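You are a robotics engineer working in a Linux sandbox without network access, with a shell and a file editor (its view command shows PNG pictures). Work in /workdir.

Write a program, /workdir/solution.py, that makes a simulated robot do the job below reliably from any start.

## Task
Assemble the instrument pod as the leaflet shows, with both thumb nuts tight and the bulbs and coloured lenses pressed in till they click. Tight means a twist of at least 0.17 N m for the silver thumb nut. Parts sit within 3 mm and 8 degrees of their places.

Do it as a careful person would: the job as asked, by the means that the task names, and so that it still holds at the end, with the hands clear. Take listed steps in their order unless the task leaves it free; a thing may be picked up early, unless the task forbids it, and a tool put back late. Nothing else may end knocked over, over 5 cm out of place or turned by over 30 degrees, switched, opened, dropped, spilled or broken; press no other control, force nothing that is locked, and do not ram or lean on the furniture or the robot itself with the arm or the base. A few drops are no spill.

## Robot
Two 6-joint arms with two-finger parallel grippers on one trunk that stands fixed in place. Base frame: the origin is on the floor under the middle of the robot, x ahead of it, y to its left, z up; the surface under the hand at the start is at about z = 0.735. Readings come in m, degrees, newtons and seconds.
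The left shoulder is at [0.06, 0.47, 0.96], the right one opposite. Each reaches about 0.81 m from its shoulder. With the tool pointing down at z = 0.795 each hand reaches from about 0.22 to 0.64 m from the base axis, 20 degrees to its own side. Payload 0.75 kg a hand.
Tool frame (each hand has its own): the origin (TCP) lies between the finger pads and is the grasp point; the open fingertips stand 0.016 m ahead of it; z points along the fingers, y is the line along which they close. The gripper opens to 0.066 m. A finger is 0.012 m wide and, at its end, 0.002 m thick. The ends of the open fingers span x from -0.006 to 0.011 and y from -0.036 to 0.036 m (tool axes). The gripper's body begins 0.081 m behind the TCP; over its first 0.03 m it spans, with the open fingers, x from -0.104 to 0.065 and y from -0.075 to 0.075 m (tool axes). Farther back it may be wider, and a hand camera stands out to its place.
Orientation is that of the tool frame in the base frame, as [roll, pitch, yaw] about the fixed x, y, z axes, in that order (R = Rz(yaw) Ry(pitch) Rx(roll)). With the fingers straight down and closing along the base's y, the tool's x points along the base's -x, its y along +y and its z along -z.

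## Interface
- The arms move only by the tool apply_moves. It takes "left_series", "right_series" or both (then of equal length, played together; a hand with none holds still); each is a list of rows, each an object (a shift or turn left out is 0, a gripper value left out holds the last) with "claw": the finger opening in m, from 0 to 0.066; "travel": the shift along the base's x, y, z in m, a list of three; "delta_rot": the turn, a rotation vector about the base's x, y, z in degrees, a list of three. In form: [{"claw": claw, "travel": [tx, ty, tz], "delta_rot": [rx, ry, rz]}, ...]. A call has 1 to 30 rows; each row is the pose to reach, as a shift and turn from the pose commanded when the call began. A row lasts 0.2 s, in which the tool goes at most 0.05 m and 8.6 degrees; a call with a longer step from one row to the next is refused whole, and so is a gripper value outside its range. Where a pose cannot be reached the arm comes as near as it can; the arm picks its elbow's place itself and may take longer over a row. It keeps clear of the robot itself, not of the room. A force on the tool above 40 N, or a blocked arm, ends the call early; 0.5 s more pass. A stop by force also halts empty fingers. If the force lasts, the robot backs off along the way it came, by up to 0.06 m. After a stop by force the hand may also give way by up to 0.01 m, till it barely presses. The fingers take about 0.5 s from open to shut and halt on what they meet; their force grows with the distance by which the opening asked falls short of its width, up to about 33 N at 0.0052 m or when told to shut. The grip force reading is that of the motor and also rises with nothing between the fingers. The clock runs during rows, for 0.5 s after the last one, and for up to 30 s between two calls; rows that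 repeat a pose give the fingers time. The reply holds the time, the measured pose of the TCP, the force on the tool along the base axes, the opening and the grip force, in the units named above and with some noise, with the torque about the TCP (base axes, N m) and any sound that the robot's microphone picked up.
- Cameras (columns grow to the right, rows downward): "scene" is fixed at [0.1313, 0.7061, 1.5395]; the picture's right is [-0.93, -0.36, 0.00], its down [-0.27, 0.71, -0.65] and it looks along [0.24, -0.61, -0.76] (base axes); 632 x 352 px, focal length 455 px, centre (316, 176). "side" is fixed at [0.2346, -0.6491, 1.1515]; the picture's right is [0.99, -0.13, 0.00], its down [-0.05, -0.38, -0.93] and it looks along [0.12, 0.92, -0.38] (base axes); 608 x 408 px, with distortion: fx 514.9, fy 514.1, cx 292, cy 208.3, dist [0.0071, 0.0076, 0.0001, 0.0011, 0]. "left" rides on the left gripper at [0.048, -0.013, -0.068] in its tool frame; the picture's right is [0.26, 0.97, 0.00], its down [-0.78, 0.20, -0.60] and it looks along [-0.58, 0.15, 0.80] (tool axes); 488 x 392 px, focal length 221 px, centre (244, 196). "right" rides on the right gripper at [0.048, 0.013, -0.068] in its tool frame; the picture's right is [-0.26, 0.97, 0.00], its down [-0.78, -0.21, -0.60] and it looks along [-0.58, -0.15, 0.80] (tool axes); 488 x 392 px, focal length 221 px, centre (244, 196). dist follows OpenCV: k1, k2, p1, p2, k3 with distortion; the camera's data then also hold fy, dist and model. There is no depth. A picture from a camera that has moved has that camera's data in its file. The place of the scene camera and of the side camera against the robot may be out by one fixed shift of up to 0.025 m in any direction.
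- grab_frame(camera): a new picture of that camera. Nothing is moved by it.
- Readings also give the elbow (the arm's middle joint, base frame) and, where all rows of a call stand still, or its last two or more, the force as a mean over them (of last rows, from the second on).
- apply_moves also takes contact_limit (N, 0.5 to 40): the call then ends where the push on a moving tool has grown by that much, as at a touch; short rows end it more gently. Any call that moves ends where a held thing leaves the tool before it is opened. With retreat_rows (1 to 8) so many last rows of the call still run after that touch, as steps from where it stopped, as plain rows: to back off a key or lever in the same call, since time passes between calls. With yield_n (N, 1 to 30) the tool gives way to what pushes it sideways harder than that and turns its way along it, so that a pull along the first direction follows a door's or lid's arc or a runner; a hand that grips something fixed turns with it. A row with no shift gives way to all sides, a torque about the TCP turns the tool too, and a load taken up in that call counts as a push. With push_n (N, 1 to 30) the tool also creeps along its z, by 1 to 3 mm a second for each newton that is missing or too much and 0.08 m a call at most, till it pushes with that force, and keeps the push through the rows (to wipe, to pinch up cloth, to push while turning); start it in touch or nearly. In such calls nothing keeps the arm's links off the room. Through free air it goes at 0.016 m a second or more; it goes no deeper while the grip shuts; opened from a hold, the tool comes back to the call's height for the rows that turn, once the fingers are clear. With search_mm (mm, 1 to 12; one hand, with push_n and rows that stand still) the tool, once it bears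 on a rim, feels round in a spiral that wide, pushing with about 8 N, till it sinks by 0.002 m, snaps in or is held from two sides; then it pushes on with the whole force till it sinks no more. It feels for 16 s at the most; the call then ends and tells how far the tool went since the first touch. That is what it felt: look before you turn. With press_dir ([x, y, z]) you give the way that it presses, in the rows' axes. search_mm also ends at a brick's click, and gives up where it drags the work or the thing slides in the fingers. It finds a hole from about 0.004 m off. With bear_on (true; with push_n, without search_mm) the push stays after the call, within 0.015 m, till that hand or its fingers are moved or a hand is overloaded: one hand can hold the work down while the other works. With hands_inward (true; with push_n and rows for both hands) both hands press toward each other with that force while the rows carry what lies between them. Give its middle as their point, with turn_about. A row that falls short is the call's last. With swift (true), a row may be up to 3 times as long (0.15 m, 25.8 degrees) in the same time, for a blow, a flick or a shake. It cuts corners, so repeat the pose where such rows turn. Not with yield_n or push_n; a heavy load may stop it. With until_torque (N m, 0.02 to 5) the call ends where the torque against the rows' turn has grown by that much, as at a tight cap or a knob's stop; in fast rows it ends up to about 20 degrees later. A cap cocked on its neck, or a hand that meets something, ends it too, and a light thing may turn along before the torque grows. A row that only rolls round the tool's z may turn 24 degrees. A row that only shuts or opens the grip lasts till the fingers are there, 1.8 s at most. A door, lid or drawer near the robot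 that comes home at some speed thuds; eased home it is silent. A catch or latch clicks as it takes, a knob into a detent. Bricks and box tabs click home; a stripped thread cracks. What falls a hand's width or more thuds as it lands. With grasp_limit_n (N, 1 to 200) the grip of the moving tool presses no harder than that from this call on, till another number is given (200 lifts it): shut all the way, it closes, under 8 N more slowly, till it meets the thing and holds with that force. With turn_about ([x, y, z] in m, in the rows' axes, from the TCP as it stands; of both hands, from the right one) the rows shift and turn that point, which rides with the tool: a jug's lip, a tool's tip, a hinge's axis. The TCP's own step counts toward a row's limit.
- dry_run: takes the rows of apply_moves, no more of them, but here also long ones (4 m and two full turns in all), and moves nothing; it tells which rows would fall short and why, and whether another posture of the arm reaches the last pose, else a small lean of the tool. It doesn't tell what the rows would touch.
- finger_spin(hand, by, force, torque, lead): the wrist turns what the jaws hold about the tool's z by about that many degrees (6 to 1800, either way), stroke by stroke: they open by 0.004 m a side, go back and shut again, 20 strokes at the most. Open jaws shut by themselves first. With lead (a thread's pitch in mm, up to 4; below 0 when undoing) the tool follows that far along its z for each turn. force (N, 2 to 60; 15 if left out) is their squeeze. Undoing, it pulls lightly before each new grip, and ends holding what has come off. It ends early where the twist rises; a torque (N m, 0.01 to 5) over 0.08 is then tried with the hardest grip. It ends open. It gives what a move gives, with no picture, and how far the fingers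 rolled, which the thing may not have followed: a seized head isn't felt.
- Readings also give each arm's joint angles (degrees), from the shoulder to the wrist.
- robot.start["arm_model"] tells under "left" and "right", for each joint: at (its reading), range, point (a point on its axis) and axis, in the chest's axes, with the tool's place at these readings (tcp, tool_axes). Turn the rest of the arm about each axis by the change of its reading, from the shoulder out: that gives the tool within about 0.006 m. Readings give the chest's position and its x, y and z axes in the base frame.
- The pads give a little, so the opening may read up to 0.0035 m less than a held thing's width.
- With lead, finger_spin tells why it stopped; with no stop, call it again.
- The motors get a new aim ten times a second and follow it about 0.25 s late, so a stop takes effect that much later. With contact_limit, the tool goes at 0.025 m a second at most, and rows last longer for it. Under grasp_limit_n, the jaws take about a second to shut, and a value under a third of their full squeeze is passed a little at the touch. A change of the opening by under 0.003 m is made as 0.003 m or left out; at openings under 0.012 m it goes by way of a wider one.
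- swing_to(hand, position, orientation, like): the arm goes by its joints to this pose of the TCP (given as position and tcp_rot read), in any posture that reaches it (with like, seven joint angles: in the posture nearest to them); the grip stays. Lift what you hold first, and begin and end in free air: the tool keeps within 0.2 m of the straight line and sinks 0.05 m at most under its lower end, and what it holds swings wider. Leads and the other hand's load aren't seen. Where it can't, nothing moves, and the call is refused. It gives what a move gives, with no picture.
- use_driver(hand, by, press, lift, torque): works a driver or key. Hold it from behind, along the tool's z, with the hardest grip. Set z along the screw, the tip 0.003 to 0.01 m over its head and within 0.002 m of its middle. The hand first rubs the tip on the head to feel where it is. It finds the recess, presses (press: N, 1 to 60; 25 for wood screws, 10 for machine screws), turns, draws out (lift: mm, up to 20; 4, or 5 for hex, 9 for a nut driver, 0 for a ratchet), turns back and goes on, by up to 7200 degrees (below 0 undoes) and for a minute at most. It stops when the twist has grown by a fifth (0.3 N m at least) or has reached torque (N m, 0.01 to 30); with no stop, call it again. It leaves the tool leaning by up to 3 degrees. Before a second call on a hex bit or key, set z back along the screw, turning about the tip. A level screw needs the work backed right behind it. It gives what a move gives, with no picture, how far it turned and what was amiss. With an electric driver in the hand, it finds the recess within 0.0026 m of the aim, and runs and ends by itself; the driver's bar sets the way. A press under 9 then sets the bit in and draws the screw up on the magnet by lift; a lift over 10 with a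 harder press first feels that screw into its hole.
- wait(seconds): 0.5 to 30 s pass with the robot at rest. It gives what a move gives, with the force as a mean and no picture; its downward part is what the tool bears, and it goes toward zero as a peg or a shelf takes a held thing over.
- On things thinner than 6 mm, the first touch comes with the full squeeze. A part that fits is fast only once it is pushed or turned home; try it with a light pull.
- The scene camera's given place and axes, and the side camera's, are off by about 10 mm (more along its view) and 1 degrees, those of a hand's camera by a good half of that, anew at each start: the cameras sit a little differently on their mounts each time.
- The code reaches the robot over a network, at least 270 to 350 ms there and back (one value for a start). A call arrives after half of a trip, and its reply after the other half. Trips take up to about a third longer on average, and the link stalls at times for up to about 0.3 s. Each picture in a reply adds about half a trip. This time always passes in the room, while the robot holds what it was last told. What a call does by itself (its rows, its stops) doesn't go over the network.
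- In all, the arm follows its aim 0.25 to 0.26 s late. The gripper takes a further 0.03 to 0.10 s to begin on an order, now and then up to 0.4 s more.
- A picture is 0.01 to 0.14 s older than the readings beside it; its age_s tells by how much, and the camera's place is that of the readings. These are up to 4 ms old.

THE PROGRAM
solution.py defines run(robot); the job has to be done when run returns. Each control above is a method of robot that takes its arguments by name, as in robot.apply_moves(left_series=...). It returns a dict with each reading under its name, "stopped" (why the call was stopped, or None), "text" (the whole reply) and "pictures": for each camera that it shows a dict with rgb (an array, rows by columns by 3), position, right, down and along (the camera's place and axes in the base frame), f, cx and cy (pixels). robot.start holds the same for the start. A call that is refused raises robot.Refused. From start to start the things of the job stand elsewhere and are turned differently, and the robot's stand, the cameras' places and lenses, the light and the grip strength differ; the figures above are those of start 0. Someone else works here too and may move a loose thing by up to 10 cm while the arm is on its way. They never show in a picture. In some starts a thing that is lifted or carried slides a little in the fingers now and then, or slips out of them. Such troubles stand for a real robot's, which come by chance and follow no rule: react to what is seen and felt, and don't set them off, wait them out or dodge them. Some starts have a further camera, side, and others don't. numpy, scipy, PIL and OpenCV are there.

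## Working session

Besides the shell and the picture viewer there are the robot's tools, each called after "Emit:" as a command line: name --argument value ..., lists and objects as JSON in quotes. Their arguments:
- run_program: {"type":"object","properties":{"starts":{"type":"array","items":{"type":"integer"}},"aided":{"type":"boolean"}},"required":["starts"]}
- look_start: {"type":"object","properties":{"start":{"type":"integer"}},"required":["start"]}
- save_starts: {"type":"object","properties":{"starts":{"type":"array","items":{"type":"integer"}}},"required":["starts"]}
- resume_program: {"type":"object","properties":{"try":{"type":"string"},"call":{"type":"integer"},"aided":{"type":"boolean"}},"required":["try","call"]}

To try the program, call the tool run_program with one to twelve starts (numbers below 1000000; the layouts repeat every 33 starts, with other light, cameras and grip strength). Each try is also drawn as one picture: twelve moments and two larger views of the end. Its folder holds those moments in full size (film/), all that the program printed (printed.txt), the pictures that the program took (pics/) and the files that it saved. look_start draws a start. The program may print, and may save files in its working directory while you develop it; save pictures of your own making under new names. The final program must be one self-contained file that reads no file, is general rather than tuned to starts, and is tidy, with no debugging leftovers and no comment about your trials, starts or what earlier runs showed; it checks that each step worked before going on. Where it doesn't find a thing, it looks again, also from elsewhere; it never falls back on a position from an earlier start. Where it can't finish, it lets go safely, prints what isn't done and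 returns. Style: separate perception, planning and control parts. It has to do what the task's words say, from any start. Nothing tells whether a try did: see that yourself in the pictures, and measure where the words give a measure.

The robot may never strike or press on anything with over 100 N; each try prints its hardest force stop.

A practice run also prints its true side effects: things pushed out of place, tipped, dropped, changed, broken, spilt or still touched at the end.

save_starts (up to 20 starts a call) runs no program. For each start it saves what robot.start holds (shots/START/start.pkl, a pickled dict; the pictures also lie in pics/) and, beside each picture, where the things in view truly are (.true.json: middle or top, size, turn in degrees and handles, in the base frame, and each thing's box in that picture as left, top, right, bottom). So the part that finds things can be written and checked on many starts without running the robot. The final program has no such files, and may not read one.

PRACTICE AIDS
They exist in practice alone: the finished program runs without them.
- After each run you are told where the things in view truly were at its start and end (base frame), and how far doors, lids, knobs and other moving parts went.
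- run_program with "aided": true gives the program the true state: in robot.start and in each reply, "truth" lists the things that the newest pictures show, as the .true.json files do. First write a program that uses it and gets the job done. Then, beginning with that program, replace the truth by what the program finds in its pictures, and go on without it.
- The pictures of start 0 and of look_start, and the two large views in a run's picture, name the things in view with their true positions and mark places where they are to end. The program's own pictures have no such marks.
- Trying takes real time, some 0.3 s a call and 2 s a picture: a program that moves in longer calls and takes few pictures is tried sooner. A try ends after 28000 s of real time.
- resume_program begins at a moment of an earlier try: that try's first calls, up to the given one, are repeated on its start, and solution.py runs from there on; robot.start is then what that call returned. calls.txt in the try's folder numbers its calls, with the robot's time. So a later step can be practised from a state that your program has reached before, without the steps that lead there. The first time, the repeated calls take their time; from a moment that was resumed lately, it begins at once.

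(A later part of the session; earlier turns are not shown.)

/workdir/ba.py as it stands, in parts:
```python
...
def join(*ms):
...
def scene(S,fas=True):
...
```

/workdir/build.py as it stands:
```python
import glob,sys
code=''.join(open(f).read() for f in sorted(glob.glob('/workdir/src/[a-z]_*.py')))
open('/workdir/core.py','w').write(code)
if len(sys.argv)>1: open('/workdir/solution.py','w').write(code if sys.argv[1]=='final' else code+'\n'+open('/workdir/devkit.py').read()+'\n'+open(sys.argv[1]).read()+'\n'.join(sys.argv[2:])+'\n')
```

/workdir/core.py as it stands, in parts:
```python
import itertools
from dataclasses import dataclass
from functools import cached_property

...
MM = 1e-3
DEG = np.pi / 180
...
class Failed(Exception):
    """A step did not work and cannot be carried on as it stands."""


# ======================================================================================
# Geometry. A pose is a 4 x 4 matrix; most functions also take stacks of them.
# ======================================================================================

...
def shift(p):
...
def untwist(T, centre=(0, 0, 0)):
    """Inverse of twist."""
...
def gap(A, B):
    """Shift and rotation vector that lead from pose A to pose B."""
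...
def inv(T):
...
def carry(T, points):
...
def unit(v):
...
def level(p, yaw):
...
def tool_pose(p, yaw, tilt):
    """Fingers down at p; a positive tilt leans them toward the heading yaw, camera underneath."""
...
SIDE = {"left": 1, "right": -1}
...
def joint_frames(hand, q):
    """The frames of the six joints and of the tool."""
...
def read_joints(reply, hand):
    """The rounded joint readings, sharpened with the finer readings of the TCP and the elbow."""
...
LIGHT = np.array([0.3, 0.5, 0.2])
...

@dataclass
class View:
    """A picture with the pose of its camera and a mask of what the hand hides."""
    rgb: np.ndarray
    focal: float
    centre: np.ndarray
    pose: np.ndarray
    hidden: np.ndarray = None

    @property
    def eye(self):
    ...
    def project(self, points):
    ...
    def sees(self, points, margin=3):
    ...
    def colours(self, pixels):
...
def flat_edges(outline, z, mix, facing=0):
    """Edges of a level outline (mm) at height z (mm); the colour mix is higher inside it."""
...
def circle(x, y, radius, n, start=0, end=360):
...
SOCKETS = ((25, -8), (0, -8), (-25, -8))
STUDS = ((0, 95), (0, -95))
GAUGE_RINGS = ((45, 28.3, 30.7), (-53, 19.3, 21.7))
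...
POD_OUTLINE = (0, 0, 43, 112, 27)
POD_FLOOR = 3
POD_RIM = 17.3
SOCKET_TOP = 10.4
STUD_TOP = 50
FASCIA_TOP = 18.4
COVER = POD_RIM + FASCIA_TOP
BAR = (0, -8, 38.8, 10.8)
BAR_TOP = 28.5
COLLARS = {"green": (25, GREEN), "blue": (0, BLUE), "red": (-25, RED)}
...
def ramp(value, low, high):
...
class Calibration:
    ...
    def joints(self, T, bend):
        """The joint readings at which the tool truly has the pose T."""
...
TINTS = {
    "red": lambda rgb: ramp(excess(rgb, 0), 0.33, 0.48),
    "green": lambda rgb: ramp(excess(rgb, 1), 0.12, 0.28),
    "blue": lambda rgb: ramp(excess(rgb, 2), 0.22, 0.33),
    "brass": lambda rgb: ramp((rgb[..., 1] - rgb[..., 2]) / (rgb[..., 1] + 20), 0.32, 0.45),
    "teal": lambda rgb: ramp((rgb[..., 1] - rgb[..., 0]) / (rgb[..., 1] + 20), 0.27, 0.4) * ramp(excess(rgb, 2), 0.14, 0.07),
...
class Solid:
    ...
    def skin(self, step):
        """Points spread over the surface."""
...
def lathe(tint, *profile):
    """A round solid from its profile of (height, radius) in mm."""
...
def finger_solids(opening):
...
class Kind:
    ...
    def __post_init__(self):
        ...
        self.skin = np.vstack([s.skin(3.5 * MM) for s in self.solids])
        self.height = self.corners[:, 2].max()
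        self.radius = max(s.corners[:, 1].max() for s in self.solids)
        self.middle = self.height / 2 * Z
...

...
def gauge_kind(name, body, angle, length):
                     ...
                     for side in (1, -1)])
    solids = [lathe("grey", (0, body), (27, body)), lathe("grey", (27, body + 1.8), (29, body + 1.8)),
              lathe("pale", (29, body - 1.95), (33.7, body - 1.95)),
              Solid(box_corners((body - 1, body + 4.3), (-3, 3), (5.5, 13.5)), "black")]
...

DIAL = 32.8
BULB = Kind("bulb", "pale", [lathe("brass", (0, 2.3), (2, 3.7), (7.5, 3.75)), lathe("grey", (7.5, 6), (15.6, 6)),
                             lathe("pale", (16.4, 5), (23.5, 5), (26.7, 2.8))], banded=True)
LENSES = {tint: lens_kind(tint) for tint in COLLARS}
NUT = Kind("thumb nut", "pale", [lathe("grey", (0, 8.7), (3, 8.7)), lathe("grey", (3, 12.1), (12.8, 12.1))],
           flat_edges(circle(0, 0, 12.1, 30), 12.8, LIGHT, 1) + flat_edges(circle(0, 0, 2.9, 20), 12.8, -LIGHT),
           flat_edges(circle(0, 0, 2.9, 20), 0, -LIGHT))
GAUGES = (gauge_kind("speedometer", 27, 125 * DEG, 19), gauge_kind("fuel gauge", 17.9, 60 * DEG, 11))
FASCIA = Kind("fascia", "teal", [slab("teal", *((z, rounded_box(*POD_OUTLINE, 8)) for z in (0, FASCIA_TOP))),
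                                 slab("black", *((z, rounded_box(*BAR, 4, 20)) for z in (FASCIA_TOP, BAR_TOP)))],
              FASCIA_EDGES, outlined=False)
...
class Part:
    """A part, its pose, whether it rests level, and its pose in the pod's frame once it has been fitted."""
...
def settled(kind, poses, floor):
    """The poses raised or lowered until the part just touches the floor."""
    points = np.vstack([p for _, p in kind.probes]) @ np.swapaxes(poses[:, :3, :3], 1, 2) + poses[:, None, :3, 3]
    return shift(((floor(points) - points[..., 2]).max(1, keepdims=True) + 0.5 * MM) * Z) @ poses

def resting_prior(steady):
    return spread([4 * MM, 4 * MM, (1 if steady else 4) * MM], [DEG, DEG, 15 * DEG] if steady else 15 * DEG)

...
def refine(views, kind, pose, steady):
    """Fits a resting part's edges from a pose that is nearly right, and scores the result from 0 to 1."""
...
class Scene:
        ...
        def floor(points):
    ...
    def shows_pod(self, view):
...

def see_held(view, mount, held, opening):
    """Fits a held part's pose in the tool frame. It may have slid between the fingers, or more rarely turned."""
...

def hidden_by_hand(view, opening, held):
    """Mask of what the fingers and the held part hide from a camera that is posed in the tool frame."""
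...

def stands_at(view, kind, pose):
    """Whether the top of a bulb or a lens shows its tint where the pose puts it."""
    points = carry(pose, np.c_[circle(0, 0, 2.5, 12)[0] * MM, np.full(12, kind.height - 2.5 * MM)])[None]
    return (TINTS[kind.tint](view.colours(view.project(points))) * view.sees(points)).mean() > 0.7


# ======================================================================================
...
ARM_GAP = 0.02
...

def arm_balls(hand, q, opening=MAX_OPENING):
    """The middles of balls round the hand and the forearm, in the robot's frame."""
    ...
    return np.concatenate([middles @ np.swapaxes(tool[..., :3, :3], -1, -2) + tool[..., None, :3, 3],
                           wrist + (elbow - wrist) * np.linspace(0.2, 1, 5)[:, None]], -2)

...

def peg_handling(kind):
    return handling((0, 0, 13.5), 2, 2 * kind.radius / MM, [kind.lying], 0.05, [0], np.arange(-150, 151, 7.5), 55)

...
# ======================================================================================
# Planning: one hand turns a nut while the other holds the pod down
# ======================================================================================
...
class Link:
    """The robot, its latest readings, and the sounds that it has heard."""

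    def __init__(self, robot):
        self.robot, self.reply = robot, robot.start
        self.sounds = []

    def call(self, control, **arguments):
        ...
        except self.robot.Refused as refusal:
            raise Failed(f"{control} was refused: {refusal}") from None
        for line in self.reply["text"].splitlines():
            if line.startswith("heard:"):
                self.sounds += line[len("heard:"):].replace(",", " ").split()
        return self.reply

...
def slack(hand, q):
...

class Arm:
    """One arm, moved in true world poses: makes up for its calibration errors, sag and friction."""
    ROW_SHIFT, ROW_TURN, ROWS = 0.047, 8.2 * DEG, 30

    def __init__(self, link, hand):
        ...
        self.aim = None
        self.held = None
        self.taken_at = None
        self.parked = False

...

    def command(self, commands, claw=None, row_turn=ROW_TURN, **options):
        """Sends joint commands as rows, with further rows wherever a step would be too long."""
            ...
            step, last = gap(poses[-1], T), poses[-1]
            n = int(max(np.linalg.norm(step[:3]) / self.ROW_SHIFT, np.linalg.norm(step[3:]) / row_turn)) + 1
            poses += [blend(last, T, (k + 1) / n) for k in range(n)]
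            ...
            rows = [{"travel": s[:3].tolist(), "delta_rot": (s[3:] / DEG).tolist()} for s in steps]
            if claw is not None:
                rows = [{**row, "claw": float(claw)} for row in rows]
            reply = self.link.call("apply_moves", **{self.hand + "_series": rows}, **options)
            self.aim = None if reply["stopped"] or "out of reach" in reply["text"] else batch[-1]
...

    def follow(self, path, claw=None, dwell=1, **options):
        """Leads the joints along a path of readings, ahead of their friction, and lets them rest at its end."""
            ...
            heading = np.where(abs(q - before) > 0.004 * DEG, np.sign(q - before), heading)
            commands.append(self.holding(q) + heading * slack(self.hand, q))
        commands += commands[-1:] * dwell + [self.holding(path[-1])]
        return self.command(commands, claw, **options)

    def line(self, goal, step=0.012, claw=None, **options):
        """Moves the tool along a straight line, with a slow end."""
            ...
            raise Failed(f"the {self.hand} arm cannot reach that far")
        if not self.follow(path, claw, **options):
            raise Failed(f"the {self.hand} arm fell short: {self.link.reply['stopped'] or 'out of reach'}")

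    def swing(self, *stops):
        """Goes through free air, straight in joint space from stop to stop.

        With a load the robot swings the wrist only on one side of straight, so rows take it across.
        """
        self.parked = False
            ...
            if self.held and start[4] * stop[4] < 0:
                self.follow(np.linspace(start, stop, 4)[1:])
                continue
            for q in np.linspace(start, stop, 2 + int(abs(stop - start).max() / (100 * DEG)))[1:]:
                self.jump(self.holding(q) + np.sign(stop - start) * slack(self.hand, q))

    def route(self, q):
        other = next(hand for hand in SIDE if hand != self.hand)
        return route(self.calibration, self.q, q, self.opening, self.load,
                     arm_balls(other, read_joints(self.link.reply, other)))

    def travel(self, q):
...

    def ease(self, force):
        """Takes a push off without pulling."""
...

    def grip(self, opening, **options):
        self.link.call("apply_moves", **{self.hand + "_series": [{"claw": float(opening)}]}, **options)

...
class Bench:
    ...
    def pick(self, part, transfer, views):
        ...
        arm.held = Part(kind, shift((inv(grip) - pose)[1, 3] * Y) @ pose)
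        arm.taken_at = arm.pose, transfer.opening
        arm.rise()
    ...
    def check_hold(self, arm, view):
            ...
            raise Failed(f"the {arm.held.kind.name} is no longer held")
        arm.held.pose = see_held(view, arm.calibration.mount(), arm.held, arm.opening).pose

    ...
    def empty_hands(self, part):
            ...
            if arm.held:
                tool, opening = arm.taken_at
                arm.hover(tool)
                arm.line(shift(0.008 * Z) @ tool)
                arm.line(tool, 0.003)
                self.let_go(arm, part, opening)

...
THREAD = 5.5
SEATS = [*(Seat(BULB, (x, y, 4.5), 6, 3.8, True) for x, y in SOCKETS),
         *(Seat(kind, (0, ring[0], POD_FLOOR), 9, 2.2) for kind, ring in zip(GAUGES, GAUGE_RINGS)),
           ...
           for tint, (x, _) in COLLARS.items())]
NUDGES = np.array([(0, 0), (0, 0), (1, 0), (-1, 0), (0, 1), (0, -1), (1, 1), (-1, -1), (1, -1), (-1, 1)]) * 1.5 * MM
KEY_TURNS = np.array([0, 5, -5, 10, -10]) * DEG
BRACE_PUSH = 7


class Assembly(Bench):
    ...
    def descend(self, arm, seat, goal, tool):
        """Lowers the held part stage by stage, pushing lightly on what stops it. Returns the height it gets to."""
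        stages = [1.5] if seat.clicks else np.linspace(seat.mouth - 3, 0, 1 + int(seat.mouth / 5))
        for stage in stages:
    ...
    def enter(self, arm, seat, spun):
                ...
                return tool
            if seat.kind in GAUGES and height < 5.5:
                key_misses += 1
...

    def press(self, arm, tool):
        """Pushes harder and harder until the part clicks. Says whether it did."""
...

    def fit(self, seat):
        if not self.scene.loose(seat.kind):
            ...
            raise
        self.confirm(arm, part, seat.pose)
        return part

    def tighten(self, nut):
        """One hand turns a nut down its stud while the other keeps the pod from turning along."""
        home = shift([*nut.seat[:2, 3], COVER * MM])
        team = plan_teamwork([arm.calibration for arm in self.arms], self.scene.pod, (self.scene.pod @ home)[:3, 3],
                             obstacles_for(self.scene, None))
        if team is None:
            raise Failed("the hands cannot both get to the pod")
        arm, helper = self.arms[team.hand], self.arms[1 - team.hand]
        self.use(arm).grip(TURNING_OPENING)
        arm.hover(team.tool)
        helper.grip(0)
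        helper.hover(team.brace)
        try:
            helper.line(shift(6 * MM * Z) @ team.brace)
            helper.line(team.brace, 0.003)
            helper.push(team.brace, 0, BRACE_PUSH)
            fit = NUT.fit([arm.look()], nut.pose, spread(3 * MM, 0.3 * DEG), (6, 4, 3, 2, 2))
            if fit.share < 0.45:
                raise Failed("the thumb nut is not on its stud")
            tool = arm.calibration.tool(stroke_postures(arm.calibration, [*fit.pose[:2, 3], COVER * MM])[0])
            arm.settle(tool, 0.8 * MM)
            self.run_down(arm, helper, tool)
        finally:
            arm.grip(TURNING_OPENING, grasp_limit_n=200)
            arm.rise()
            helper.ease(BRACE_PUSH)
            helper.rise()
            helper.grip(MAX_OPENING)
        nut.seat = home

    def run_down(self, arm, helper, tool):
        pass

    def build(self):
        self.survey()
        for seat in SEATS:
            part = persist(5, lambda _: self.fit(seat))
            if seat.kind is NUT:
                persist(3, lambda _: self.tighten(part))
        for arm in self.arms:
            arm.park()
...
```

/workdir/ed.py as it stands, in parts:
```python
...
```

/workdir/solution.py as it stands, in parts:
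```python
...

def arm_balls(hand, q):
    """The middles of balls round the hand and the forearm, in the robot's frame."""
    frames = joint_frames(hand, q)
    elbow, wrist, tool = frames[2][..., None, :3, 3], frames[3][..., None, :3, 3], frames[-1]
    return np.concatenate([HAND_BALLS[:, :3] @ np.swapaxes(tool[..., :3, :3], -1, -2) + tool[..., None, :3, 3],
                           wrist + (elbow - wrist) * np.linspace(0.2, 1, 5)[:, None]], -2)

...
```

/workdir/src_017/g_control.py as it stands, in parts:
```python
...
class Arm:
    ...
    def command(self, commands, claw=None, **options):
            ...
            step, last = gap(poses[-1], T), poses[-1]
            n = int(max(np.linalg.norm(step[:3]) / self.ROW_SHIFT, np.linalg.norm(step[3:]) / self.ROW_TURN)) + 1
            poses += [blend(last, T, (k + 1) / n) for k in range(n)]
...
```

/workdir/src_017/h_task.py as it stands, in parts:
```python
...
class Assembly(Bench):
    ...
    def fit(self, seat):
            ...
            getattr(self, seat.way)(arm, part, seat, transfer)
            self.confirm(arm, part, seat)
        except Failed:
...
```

```bash
cd /workdir
cat > a.py <<'E'
from ed import *
# revert opening-dependent balls
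between('f','def arm_balls','                           wrist + (elbow','''def arm_balls(hand, q):
    """The middles of balls round the hand and the forearm, in the robot's frame."""
    frames = joint_frames(hand, q)
    elbow, wrist, tool = frames[2][..., None, :3, 3], frames[3][..., None, :3, 3], frames[-1]
    return np.concatenate([HAND_BALLS[:, :3] @ np.swapaxes(tool[..., :3, :3], -1, -2) + tool[..., None, :3, 3],
''')
between('f','# Planning: one hand turns a nut',None,'''# Planning: pressing with shut fingers, and turning a nut while the other hand holds the pod down
# ======================================================================================

TURNING_OPENING = 0.036
BRACE_SPOTS = np.array([(x * side, y, COVER) for side in (1, -1) for x, y in (
    (22, 92), (30, 78), (35, 20), (30, -30), (31, -53), (28, -75), (22, -92))]) * MM


def plan_press(calibration, spots, spot_costs, other_arm, obstacles):
    """The cost and the best pose in which shut fingers press down on one of some spots, clear of the other arm."""
    index, yaws, tilts = (a.ravel() for a in np.meshgrid(np.arange(len(spots)), np.arange(-90, 91, 15) * DEG,
                                                         np.arange(-45, 46, 7.5) * DEG))
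    lower_edge = FINGERTIPS + np.clip(tilts / (15 * DEG), -1, 1)[:, None] * 4.5 * MM * X
    poses = tool_pose(spots[index], heading_to(calibration, spots[0]) + yaws, tilts) @ shift(-lower_edge)
    q, cost = postures(calibration, poses, 0.035)
    usable = np.flatnonzero(np.isfinite(cost + spot_costs[index]))
    if len(usable):
        apart = arms_apart(arm_balls(calibration.hand, q[usable]), other_arm)
        cost = (cost + spot_costs[index] + tilts ** 2 + 0.1 * yaws ** 2)[usable]
        cost += np.where(apart > ARM_GAP + 5 * MM, 3 * ramp(apart, 0.06, ARM_GAP) ** 2, np.inf)
        raised = obstacles[obstacles[:, 2] > spots[0, 2] + 2 * MM]
        for k in np.argsort(cost)[:min(60, np.isfinite(cost).sum())]:
            pose = poses[usable[k]]
            if clearance(pose, 0, raised)[0, 0] > 3 * MM and clearance(pose, 0, obstacles)[1, 0] > 8 * MM:
                return cost[k], pose
    return np.inf, None


@dataclass
class Teamwork:
    """The hand that turns a nut, by index, its lean and half its stroke (degrees), and the other hand's pose."""
    hand: int
    lean: float
    half: float
    brace: np.ndarray = None

    def stroke(self, calibration, nut, count=28, span=None):
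        """The tool's poses along a clockwise stroke about the nut's axis, or along its first degrees."""
        yaws = self.half - np.linspace(0, span or 2 * self.half, count)
        grip = grip_at((0, 0, 10), 3.5, 0, self.lean, FINGERTIPS[0] * ramp(self.lean, 0, 30))
        return level(nut, heading_to(calibration, nut) + yaws * DEG) @ grip


def plan_teamwork(calibrations, pod, nut, obstacles):
    """The best way for the two hands to tighten the nut at a place. A hand that leans reaches farther."""
    options = []
    for hand, lean, half in itertools.product(range(2), (0, 15, 22, 30, 38, 45), (108, 80, 60, 45, 30)):
        team, worker = Teamwork(hand, lean, half), calibrations[hand]
        poses = team.stroke(worker, nut, 11)
        q = worker.joints(poses, 1)
        cost = max(strain(worker, q).max(), strain(worker, worker.joints(shift(0.03 * Z) @ poses[0], 1)))
        options.append((cost + lean / 15 + 60 / half, team, poses, q))
    spots = carry(pod, BRACE_SPOTS)
    lever = np.linalg.norm(spots - nut, axis=1)
    for cost, team, poses, q in sorted(options, key=lambda option: option[0]):
        if np.isfinite(cost) and clearance(poses, TURNING_OPENING, obstacles)[1].min() > 6 * MM:
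            helper, balls = calibrations[1 - team.hand], arm_balls(calibrations[team.hand].hand, q)
            spot_costs = np.where(lever > 0.06, 3 * ramp(lever, 0.17, 0.05), np.inf)
            team.brace = plan_press(helper, spots, spot_costs, balls, obstacles)[1]
            if team.brace is not None:
                return team
    raise Failed("the hands cannot both get to the pod")
''')
# shapes
sub('c','POD_FLOOR = 3\nPOD_RIM = 17.3\n','POD_FLOOR = 4\nPOD_RIM = 17.3\nFASCIA_SEAT = 18.6\n')
sub('c','COVER = POD_RIM + FASCIA_TOP','COVER = FASCIA_SEAT + FASCIA_TOP')
sub('e','''    solids = [lathe("grey", (0, body), (27, body)), lathe("grey", (27, body + 1.8), (29, body + 1.8)),
              lathe("pale", (29, body - 1.95), (33.7, body - 1.95)),''','''    solids = [lathe("grey", (0, body), (28.8, body)), lathe("grey", (28.8, body + 2), (31.1, body + 2)),
              lathe("pale", (31.1, body - 2.9), (34.8, body - 2.9)),''')
sub('e','DIAL = 32.8','DIAL = 33.8')
sub('e','"speedometer", 27,','"speedometer", 26.9,');sub('e','"fuel gauge", 17.9,','"fuel gauge", 17.8,')
sub('e','''[lathe("grey", (0, 8.7), (3, 8.7)), lathe("grey", (3, 12.1), (12.8, 12.1))],
           flat_edges(circle(0, 0, 12.1, 30), 12.8, LIGHT, 1) + flat_edges(circle(0, 0, 2.9, 20), 12.8, -LIGHT),
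           flat_edges(circle(0, 0, 2.9, 20), 0, -LIGHT))''','''[lathe("grey", (0, 8.7), (2.2, 8.7)), lathe("grey", (2.2, 12), (11.9, 12))],
           flat_edges(circle(0, 0, 12, 30), 11.9, LIGHT, 1) + flat_edges(circle(0, 0, 3.1, 20), 11.9, -LIGHT),
           flat_edges(circle(0, 0, 3.1, 20), 0, -LIGHT))''')
sub('e','(1 if steady else 4) * MM], [DEG, DEG, 15 * DEG] if steady','(0.1 if steady else 4) * MM], np.array([0.5, 0.5, 15]) * DEG if steady')
sub('e','''    points = np.vstack([p for _, p in kind.probes]) @ np.swapaxes(poses[:, :3, :3], 1, 2) + poses[:, None, :3, 3]
    return shift(((floor(points) - points[..., 2]).max(1, keepdims=True) + 0.5 * MM) * Z) @ poses''','''    points = kind.hull @ np.swapaxes(poses[:, :3, :3], 1, 2) + poses[:, None, :3, 3]
    return shift((floor(points) - points[..., 2]).max(1, keepdims=True) * Z) @ poses''')
sub('e','''        self.height = self.corners[:, 2].max()
''','''        self.hull = np.vstack([self.corners[::2], self.skin[::1 + len(self.skin) // 60]])
        self.height = self.corners[:, 2].max()
''')
between('e','def see_held','def hidden_by_hand','''def see_held(view, mount, held, grasped, opening):
    """Fits a held part's pose in the tool frame. It may have slid between the fingers, or more rarely turned.

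    One picture tells little of a small part's distance, which therefore stays near that at which it was grasped.
    """
    view, fingers = View(view.rgb, view.focal, view.centre, mount), finger_solids(opening)
    kind, spin = held.kind, np.r_[0, 0, 0, held.pose[:3, 2]] * 2 * DEG

    def fit(slide, metres, degrees, reaches):
        scatter = np.diag(np.r_[np.multiply(metres, MM), np.multiply(degrees, DEG)] ** 2) + np.outer(spin, spin)
        return kind.fit([view], shift(slide * MM) @ held.pose, np.linalg.inv(scatter), reaches, fingers)

    best = fit(0 * Z, (1.5, 0.5, 1), (0.3, 0.3, 0.3), (4, 3, 2, 2))
    if best.share < 0.8:
        far = (9, 7, 5, 4, 3, 2, 2)
        others = [(fit(slide, (4, 1, 4), (0.3, 0.3, 0.3), far), 0.08) for slide in (0 * Z, 4 * Z, 3 * X, -3 * X)]
        others.append((fit(0 * Z, (4, 1, 4), (3, 8, 3), far), 0.2))
        best = max((best, 0), *others, key=lambda option: option[0].share - option[1]
                   - 15 * np.linalg.norm(carry(option[0].pose, kind.middle) - held.middle))[0]
    middle = carry(best.pose, kind.middle)
    ray = unit(middle - view.eye)
    doubt = 1 / (1 + (kind.radius / 0.012) ** 2)
    best.pose = shift(doubt * ((carry(grasped, kind.middle) - middle) @ ray) * ray) @ best.pose
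    return best


''')
between('e','def stands_at',None,'''def stands_at(view, kind, pose):
    """Whether a bulb or a lens shows its tint where the pose puts its head. Highlights may cover half of it."""
    ring = circle(0, 0, 3.5, 12)[0] * MM
    points = carry(pose, np.vstack([np.c_[ring, np.full(12, kind.height - drop * MM)] for drop in (2.5, 7)]))[None]
    return (TINTS[kind.tint](view.colours(view.project(points))) * view.sees(points)).mean() > 0.45
''')
sub('f','def peg_handling(kind):\n    return handling((0, 0, 13.5), 2,','def peg_handling(kind):\n    return handling((0, 0, 14.5), 2,')
# control
sub('g','''            for q in np.linspace(start, stop, 2 + int(abs(stop - start).max() / (100 * DEG)))[1:]:
                self.jump(self.holding(q) + np.sign(stop - start) * slack(self.hand, q))
''','''            for q in np.linspace(start, stop, 2 + int(abs(stop - start).max() / (100 * DEG)))[1:]:
                try:
                    self.jump(self.holding(q) + np.sign(stop - start) * slack(self.hand, q))
                except Refused:
                    self.glide(q)
''')
sub('g','''                self.follow(np.linspace(start, stop, 4)[1:])
''','''                self.glide(stop)
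''')
sub('g','''    def swing(self, *stops):''','''    def glide(self, q):
        """Goes straight in joint space by rows."""
        if not self.follow(np.linspace(self.q, q, 4 + int(abs(q - self.q).max() / (4 * DEG)))[1:]):
            raise Failed(f"the {self.hand} arm was stopped on its way")

    def swing(self, *stops):''')
sub('g','''        With a load the robot swings the wrist only on one side of straight, so rows take it across.
''','''        With a load the robot refuses some swings, and all that take the wrist through straight; rows do those.
''')
sub('g','raise Failed(f"{control} was refused','raise Refused(f"{control} was refused')
sub('a','''cannot be carried on as it stands."""
''','''cannot be carried on as it stands."""


class Refused(Failed):
    """The robot refused a call, and nothing moved."""
''')
sub('g','def follow(self, path, claw=None, dwell=1, **options):','def follow(self, path, push=0.0, **options):')
sub('g','''            commands.append(self.holding(q) + heading * slack(self.hand, q))
        commands += commands[-1:] * dwell + [self.holding(path[-1])]
        return self.command(commands, claw, **options)''','''            commands.append(self.holding(q, push) + heading * slack(self.hand, q))
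        return self.command([*commands, commands[-1], self.holding(path[-1], push)], **options)''')
sub('g','def line(self, goal, step=0.012, claw=None, **options):','def line(self, goal, step=0.012):')
sub('g','if not self.follow(path, claw, **options):','if not self.follow(path):')
sub('g','def command(self, commands, claw=None, row_turn=ROW_TURN, **options):','def command(self, commands, **options):')
sub('g','np.linalg.norm(step[3:]) / row_turn)','np.linalg.norm(step[3:]) / self.ROW_TURN)')
sub('g','''            if claw is not None:
                rows = [{**row, "claw": float(claw)} for row in rows]
''','')
sub('g','ROW_SHIFT, ROW_TURN, ROWS = 0.047, 8.2 * DEG, 30','ROW_SHIFT, ROW_TURN, ROWS = 0.047, 8.5 * DEG, 30')
between('g','    def ease(self, force):','    def grip(self','''    def ease(self, force, rest):
        """Takes a push down to a lighter one."""
        for less in (force / 2.5, rest):
            if rest <= less < force:
                self.push(self.pose, force, less)
                force = less

    def sweep(self, poses, push=0.0, **options):
        """Moves the tool through poses. Says whether it got to the last one."""
        path = self.calibration.joints(poses, self.bend)
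        if np.isnan(path).any():
            raise Failed(f"the {self.hand} arm cannot reach that far")
        return self.follow(path, push, **options)

''')
sub('g','''    def grip(self, opening, **options):
        self.link.call("apply_moves", **{self.hand + "_series": [{"claw": float(opening)}]}, **options)''','''    def grip(self, opening):
        self.link.call("apply_moves", **{self.hand + "_series": [{"claw": float(opening)}]})''')
sub('g','''        self.held = None
        self.taken_at = None
''','''        self.held = None
        self.grasp = None
''')
sub('g','''class Arm:
''','''@dataclass
class Grasp:
    """How a held part was taken: the tool's pose, the opening before, and the part's pose in the tool frame."""
    tool: np.ndarray
    opening: float
    pose: np.ndarray


class Arm:
''')
sub('g','''    def route(self, q):
        other = next(hand for hand in SIDE if hand != self.hand)
        return route(self.calibration, self.q, q, self.opening, self.load,
                     arm_balls(other, read_joints(self.link.reply, other)))
''','''    def other_arm(self):
        other = next(hand for hand in SIDE if hand != self.hand)
        return arm_balls(other, read_joints(self.link.reply, other))

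    def route(self, q):
        return route(self.calibration, self.q, q, self.opening, self.load, self.other_arm())
''')
# task
sub('h','arm.taken_at = arm.pose, transfer.opening','arm.grasp = Grasp(arm.pose, transfer.opening, arm.held.pose)')
sub('h','arm.held, arm.opening).pose','arm.held, arm.grasp.pose, arm.opening).pose')
sub('h','''                tool, opening = arm.taken_at
                arm.hover(tool)
                arm.line(shift(0.008 * Z) @ tool)
                arm.line(tool, 0.003)
                self.let_go(arm, part, opening)''','''                arm.hover(arm.grasp.tool)
                arm.line(shift(0.008 * Z) @ arm.grasp.tool)
                arm.line(arm.grasp.tool, 0.003)
                self.let_go(arm, part, arm.grasp.opening)''')
between('h','SEATS = [','NUDGES =','''SEATS = [*(Seat(BULB, (x, y, 4.6), 6.5, 4.5, True) for x, y in SOCKETS),
         *(Seat(kind, (0, ring[0], POD_FLOOR), 8.5, 3) for kind, ring in zip(GAUGES, GAUGE_RINGS)),
         Seat(FASCIA, (0, 0, FASCIA_SEAT), 15.5, 2.5),
         *(Seat(NUT, (x, y, COVER + THREAD), STUD_TOP - COVER - THREAD, 4) for x, y in STUDS),
         *(Seat(LENSES[tint], (x, BAR[1], FASCIA_SEAT + BAR_TOP - 7), 7, 5.3, True)
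           for tint, (x, _) in COLLARS.items())]
''')
sub('h','BRACE_PUSH = 7\n','BRACE_PUSH = 7\nSNUG, TIGHT = 0.12, 0.3\n')
sub('h','stages = [1.5] if seat.clicks else np.linspace(seat.mouth - 3, 0, 1 + int(seat.mouth / 5))','stages = np.linspace(seat.mouth - 3, 1.5 * seat.clicks, 1 + int(seat.mouth / 5))')
sub('h','seat.kind in GAUGES and height < 5.5','seat.kind in GAUGES and height < 6.5')
between('h','    def press(self, arm, tool):','    def fit(self, seat):','''    def press(self, arm, tool, most):
        """Pushes harder and harder until the part clicks, or gives way without a click."""
        force, start = 3, None
        while force < most and not self.link.clicked and arm.push(tool, force, force + 3):
            force += 3
            if force == 12:
                start = arm.pose[2, 3]
            if force > 12 and start - arm.pose[2, 3] > 2 * MM:
                break
        arm.ease(force, 4)

    def thumb(self, arm, part):
        """Presses on a bulb or a lens that stands in its hole with the shut fingers."""
        top = carry(self.scene.pod @ part.seat, (part.kind.height + 1.5 * MM) * Z)
        tool = plan_press(arm.calibration, top[None], np.zeros(1), arm.other_arm(), obstacles_for(self.scene, part))[1]
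        if tool is None:
            raise Failed(f"the fingers cannot get on top of the {part.kind.name}")
        arm.grip(0)
        tool = self.approach(arm, tool)
        arm.settle(shift(3 * MM * Z) @ tool, 0.8 * MM)
        arm.line(tool, 0.002)
        self.press(arm, tool, 36)
        arm.rise()

    def approach(self, arm, tool):
        """Comes to just over a pose at the pod and looks again. Returns the pose, moved along with the pod."""
        planned = self.scene.pod
        arm.hover(tool)
        view = arm.look()
        if self.scene.shows_pod(view) >= POD_IN_VIEW and not self.scene.see_pod([view]):
            self.find_pod(arm)
        moved = self.scene.pod @ inv(planned) @ tool
        if np.linalg.norm(gap(tool, moved)[:3]) > 0.008:
            raise Failed("the pod has moved")
        arm.line(shift(0.012 * Z) @ moved)
        return moved

    def place(self, arm, part, seat, transfer):
        self.link.clicked = False
        tool = self.enter(arm, seat, transfer.goal)
        if seat.clicks:
            self.press(arm, tool, 27)
        else:
            arm.ease(3, 1)
        self.let_go(arm, part, transfer.release)

    def sits(self, views, part):
        """Whether pictures show the pod with the part in its seat."""
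        if not self.scene.see_pod(views):
            return False
        kind, seat = part.kind, self.scene.pod_as_seen @ part.seat
        if kind is FASCIA:
            return abs(seat[2, 3] - FASCIA_SEAT * MM) < 3 * MM and seat[2, 2] > np.cos(2 * DEG)
        if kind is BULB or kind in LENSES.values():
            return any(stands_at(view, kind, seat) for view in views)
        sighting = refine(views, kind, seat, False)
        error = abs(untwist(sighting.pose @ inv(seat), carry(seat, kind.middle)))
        return (sighting.score > 0.4 and error[:3].max() < 3 * MM
                and (kind is NUT or (error[3:5].max() < 5 * DEG and error[5] < 7 * DEG)))

    def seen_in_seat(self, arm, part):
        """Looks at a fitted part from two sides, and from others if that does not show it in its seat."""
        for yaws in ((-30, 30), (-70, 0, 70)):
            views = [self.use(arm).look_at(part.middle, 0.19, yaw, 15) for yaw in yaws]
            views = [view for view in views if view]
            if views and not self.scene.see_pod(views):
                self.find_pod(arm)
            elif views and self.sits(views, part):
                return True
        return False

    def confirm(self, arm, part, seat):
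        """Counts a part as fitted if it is seen in its seat and, where it should, has clicked; else looks for it."""
        part.seat = seat.pose
        for presses_left in (2, 1, 0):
            if not self.seen_in_seat(arm, part):
                break
            if self.link.clicked or not seat.clicks:
                return
            if presses_left:
                try:
                    self.thumb(arm, part)
                except Failed as trouble:
                    print(f"Trying again: {trouble}")
                    arm.rise()
        part.seat = None
        self.lose(part)
        raise Failed(f"the {part.kind.name} is not home in its place")

''')
sub('h','self.confirm(arm, part, seat.pose)','self.confirm(arm, part, seat)')
between('h','    def tighten(self, nut):','    def build(self):','''    def tighten(self, nut):
        """One hand turns a nut down its stud while the other keeps the pod from turning along."""
        home = shift([*nut.seat[:2, 3], COVER * MM])
        team = plan_teamwork([arm.calibration for arm in self.arms], self.scene.pod, (self.scene.pod @ home)[:3, 3],
                             obstacles_for(self.scene, nut))
        arm, helper = self.arms[team.hand], self.arms[1 - team.hand]
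        self.use(arm).grip(TURNING_OPENING)
        helper.grip(0)
        try:
            arm.hover(team.stroke(arm.calibration, (self.scene.pod @ home)[:3, 3])[0])
            brace = self.approach(helper, team.brace)
            helper.line(brace, 0.003)
            helper.push(brace, 0, BRACE_PUSH)
            self.approach(arm, team.stroke(arm.calibration, (self.scene.pod @ home)[:3, 3])[0])
            self.run_down(arm, team, (self.scene.pod @ home)[:3, 3])
        finally:
            arm.grip(TURNING_OPENING)
            arm.rise()
            helper.rise()
        pilot, nut.seat = nut.seat, home
        if not self.seen_in_seat(arm, nut):
            nut.seat = pilot
            raise Failed("the thumb nut is not down on the fascia")

    def run_down(self, arm, team, nut):
        """Turns a nut stroke by stroke until it is snug, and then slowly until it is tight."""
        fast = team.stroke(arm.calibration, nut, 2 + int(team.half / 4.2))
        slow = team.stroke(arm.calibration, nut, 28, 54)
        snug = False
        for _ in range(6 + int(1500 / team.half)):
            arm.settle(fast[0], 1.2 * MM)
            arm.grip(0)
            if not arm.holds(NUT):
                raise Failed("the fingers missed the thumb nut")
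            stroke = slow if snug else fast
            stopped = not arm.sweep(stroke[1:], 2, until_torque=TIGHT if snug else SNUG)
            if not arm.holds(NUT):
                raise Failed("the fingers slipped off the thumb nut")
            if snug and stopped:
                return
            snug = stopped
            arm.grip(TURNING_OPENING)
            done = np.linalg.norm(fast[:, :3, :3] - arm.pose[:3, :3], axis=(1, 2)).argmin()
            arm.sweep(fast[done::-1])
        raise Failed("the thumb nut did not get tight")

''')
sub('g','''        self.sounds = []
''','''        self.clicked = False
''')
sub('g','''        for line in self.reply["text"].splitlines():
            if line.startswith("heard:"):
                self.sounds += line[len("heard:"):].replace(",", " ").split()
''','''        for sound in re.findall(r"\\b(snap|pop)\\b", " ".join(re.findall(r"heard:.*", self.reply["text"]))):
            self.clicked = sound == "snap"
''')
sub('g','"""The robot, its latest readings, and the sounds that it has heard."""','"""The robot, its latest readings, and whether a part was heard to snap in and not to pop out again."""')
sub('a','import itertools\n','import itertools\nimport re\n')
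E
python3 a.py && python3 build.py && grep -n "POD_RIM" src/*.py | cut -c1-170; cat > m9.py <<'E'
from m5 import *
for s in map(int,sys.argv[1:]):
    sc,cals=scene_of(s);out=[];t0=time.time()
    for p in sc.parts:
        if p.kind is FASCIA: p.pose=p.seat=shift(FASCIA_SEAT*MM*Z)
    N=[Part(NUT,shift([0,y*MM,COVER*MM])) for _,y in STUDS];sc.parts=[p for p in sc.parts if p.kind is FASCIA or 'lens' in p.kind.name]+N
    for n in N:
        nut=n.pose[:3,3]
        try: t=plan_teamwork(cals,np.eye(4),nut,obstacles_for(sc,n))
        except Failed: out.append('NONE');continue
        h=cals[1-t.hand];q=postures(h,t.brace[None],.035)[0];Q=cals[t.hand].joints(t.stroke(cals[t.hand],nut),1)
        out.append('%s %d/%d q2=%.0f b%s t%.0f g%.0f'%('LR'[t.hand],t.lean,t.half,Q[:,2].min()/DEG,(carry(t.brace,FINGERTIPS)[:2]/MM).astype(int),np.arccos(-t.brace[2,2])/DEG,arms_apart(arm_balls(h.hand,q),arm_balls(cals[t.hand].hand,Q))[0]/MM))
    print(s,'%.0fs'%(time.time()-t0),*['%-40s'%o for o in out],flush=True)
E
python3 m9.py 0 5 11 17 25 14 10 4 2 3 8 21 24
```

```text
src/c_shapes.py:19:POD_RIM = 17.3
src/c_shapes.py:54:    parts = [flat_edges(outline, POD_RIM, on_wood, -1), flat_edges(outline, 0, on_wood, 1),
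src/c_shapes.py:55:             flat_edges(rounded_box(0, 0, 40, 109, 24, 6), POD_RIM, -LIGHT)]
src/e_parts.py:374:    POD_BOX = slab("black", *((z, rounded_box(*POD_OUTLINE, 8)) for z in (0, POD_RIM)))
src/f_planning.py:218:    rim = [wall(rounded_box(0, 0, 43 - d, 112 - d, 27 - d, 3), bottom, POD_RIM) for d, bottom in ((0, 2), (3, 17))]
0 1s L 0/108 q2=103 b[-18 -90] t38 g52        R 15/60 q2=47 b[25 77] t22 g62          
5 1s L 0/108 q2=93 b[-19 -89] t38 g57         R 38/30 q2=38 b[30 78] t0 g69           
11 1s L 0/108 q2=102 b[-19 -90] t38 g55        R 22/45 q2=47 b[27 78] t7 g59           
17 1s L 0/108 q2=99 b[-18 -90] t38 g51         R 15/45 q2=46 b[28 76] t7 g56           
25 1s L 0/108 q2=114 b[ 21 -88] t38 g61        R 22/45 q2=50 b[27 78] t7 g58           
14 0s L 15/60 q2=47 b[-20 -88] t23 g55         R 0/108 q2=67 b[-22  88] t38 g61        
10 0s L 0/108 q2=94 b[ 21 -88] t38 g61         R 15/60 q2=53 b[26 76] t22 g60          
4 0s L 0/108 q2=79 b[ 21 -88] t38 g61         R 0/108 q2=68 b[-21  88] t38 g61        
2 0s L 0/108 q2=48 b[-21 -88] t38 g61         R 0/108 q2=68 b[-21  88] t38 g61        
3 0s L 0/108 q2=46 b[ 21 -88] t38 g61         R 0/108 q2=91 b[21 88] t38 g61          
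8 1s L 0/108 q2=109 b[ 21 -88] t38 g61        R 0/108 q2=43 b[21 88] t38 g61          
21 0s L 0/108 q2=47 b[ 21 -88] t38 g61         R 0/108 q2=95 b[21 88] t38 g61          
24 0s L 0/108 q2=113 b[ 21 -88] t38 g61        R 0/108 q2=70 b[20 88] t38 g61          
```

```bash
cd /workdir && ls && wc -l src/*.py x4.py x6.py devkit.py
```

```text
D.pkl
D2.pkl
M.pkl
M2.pkl
RUNS.pkl
S.pkl
__pycache__
a.py
an1.py
an2.py
an3.py
an4.py
an5.py
b.py
ba.py
ba2.py
build.py
core.py
devkit.py
dv.py
ed.py
fing.py
fing2.py
lib0.py
m1.py
m10.py
m11.py
m12.py
m2.py
m3.py
m4.py
m5.py
m6.py
m7.py
m8.py
m9.py
mont.py
pics
runs
shots
solution.py
src
src_017
start0
sv.py
t1.py
t2.py
truth.py
v
vis0.py
x1.py
x2.py
x3.py
x4.py
x5.py
x6.py
   186 src/a_geometry.py
   175 src/b_edges.py
   106 src/c_shapes.py
   238 src/d_calibration.py
   487 src/e_parts.py
   400 src/f_planning.py
   254 src/g_control.py
   496 src/h_task.py
    89 x4.py
    26 x6.py
    39 devkit.py
  2496 total
```

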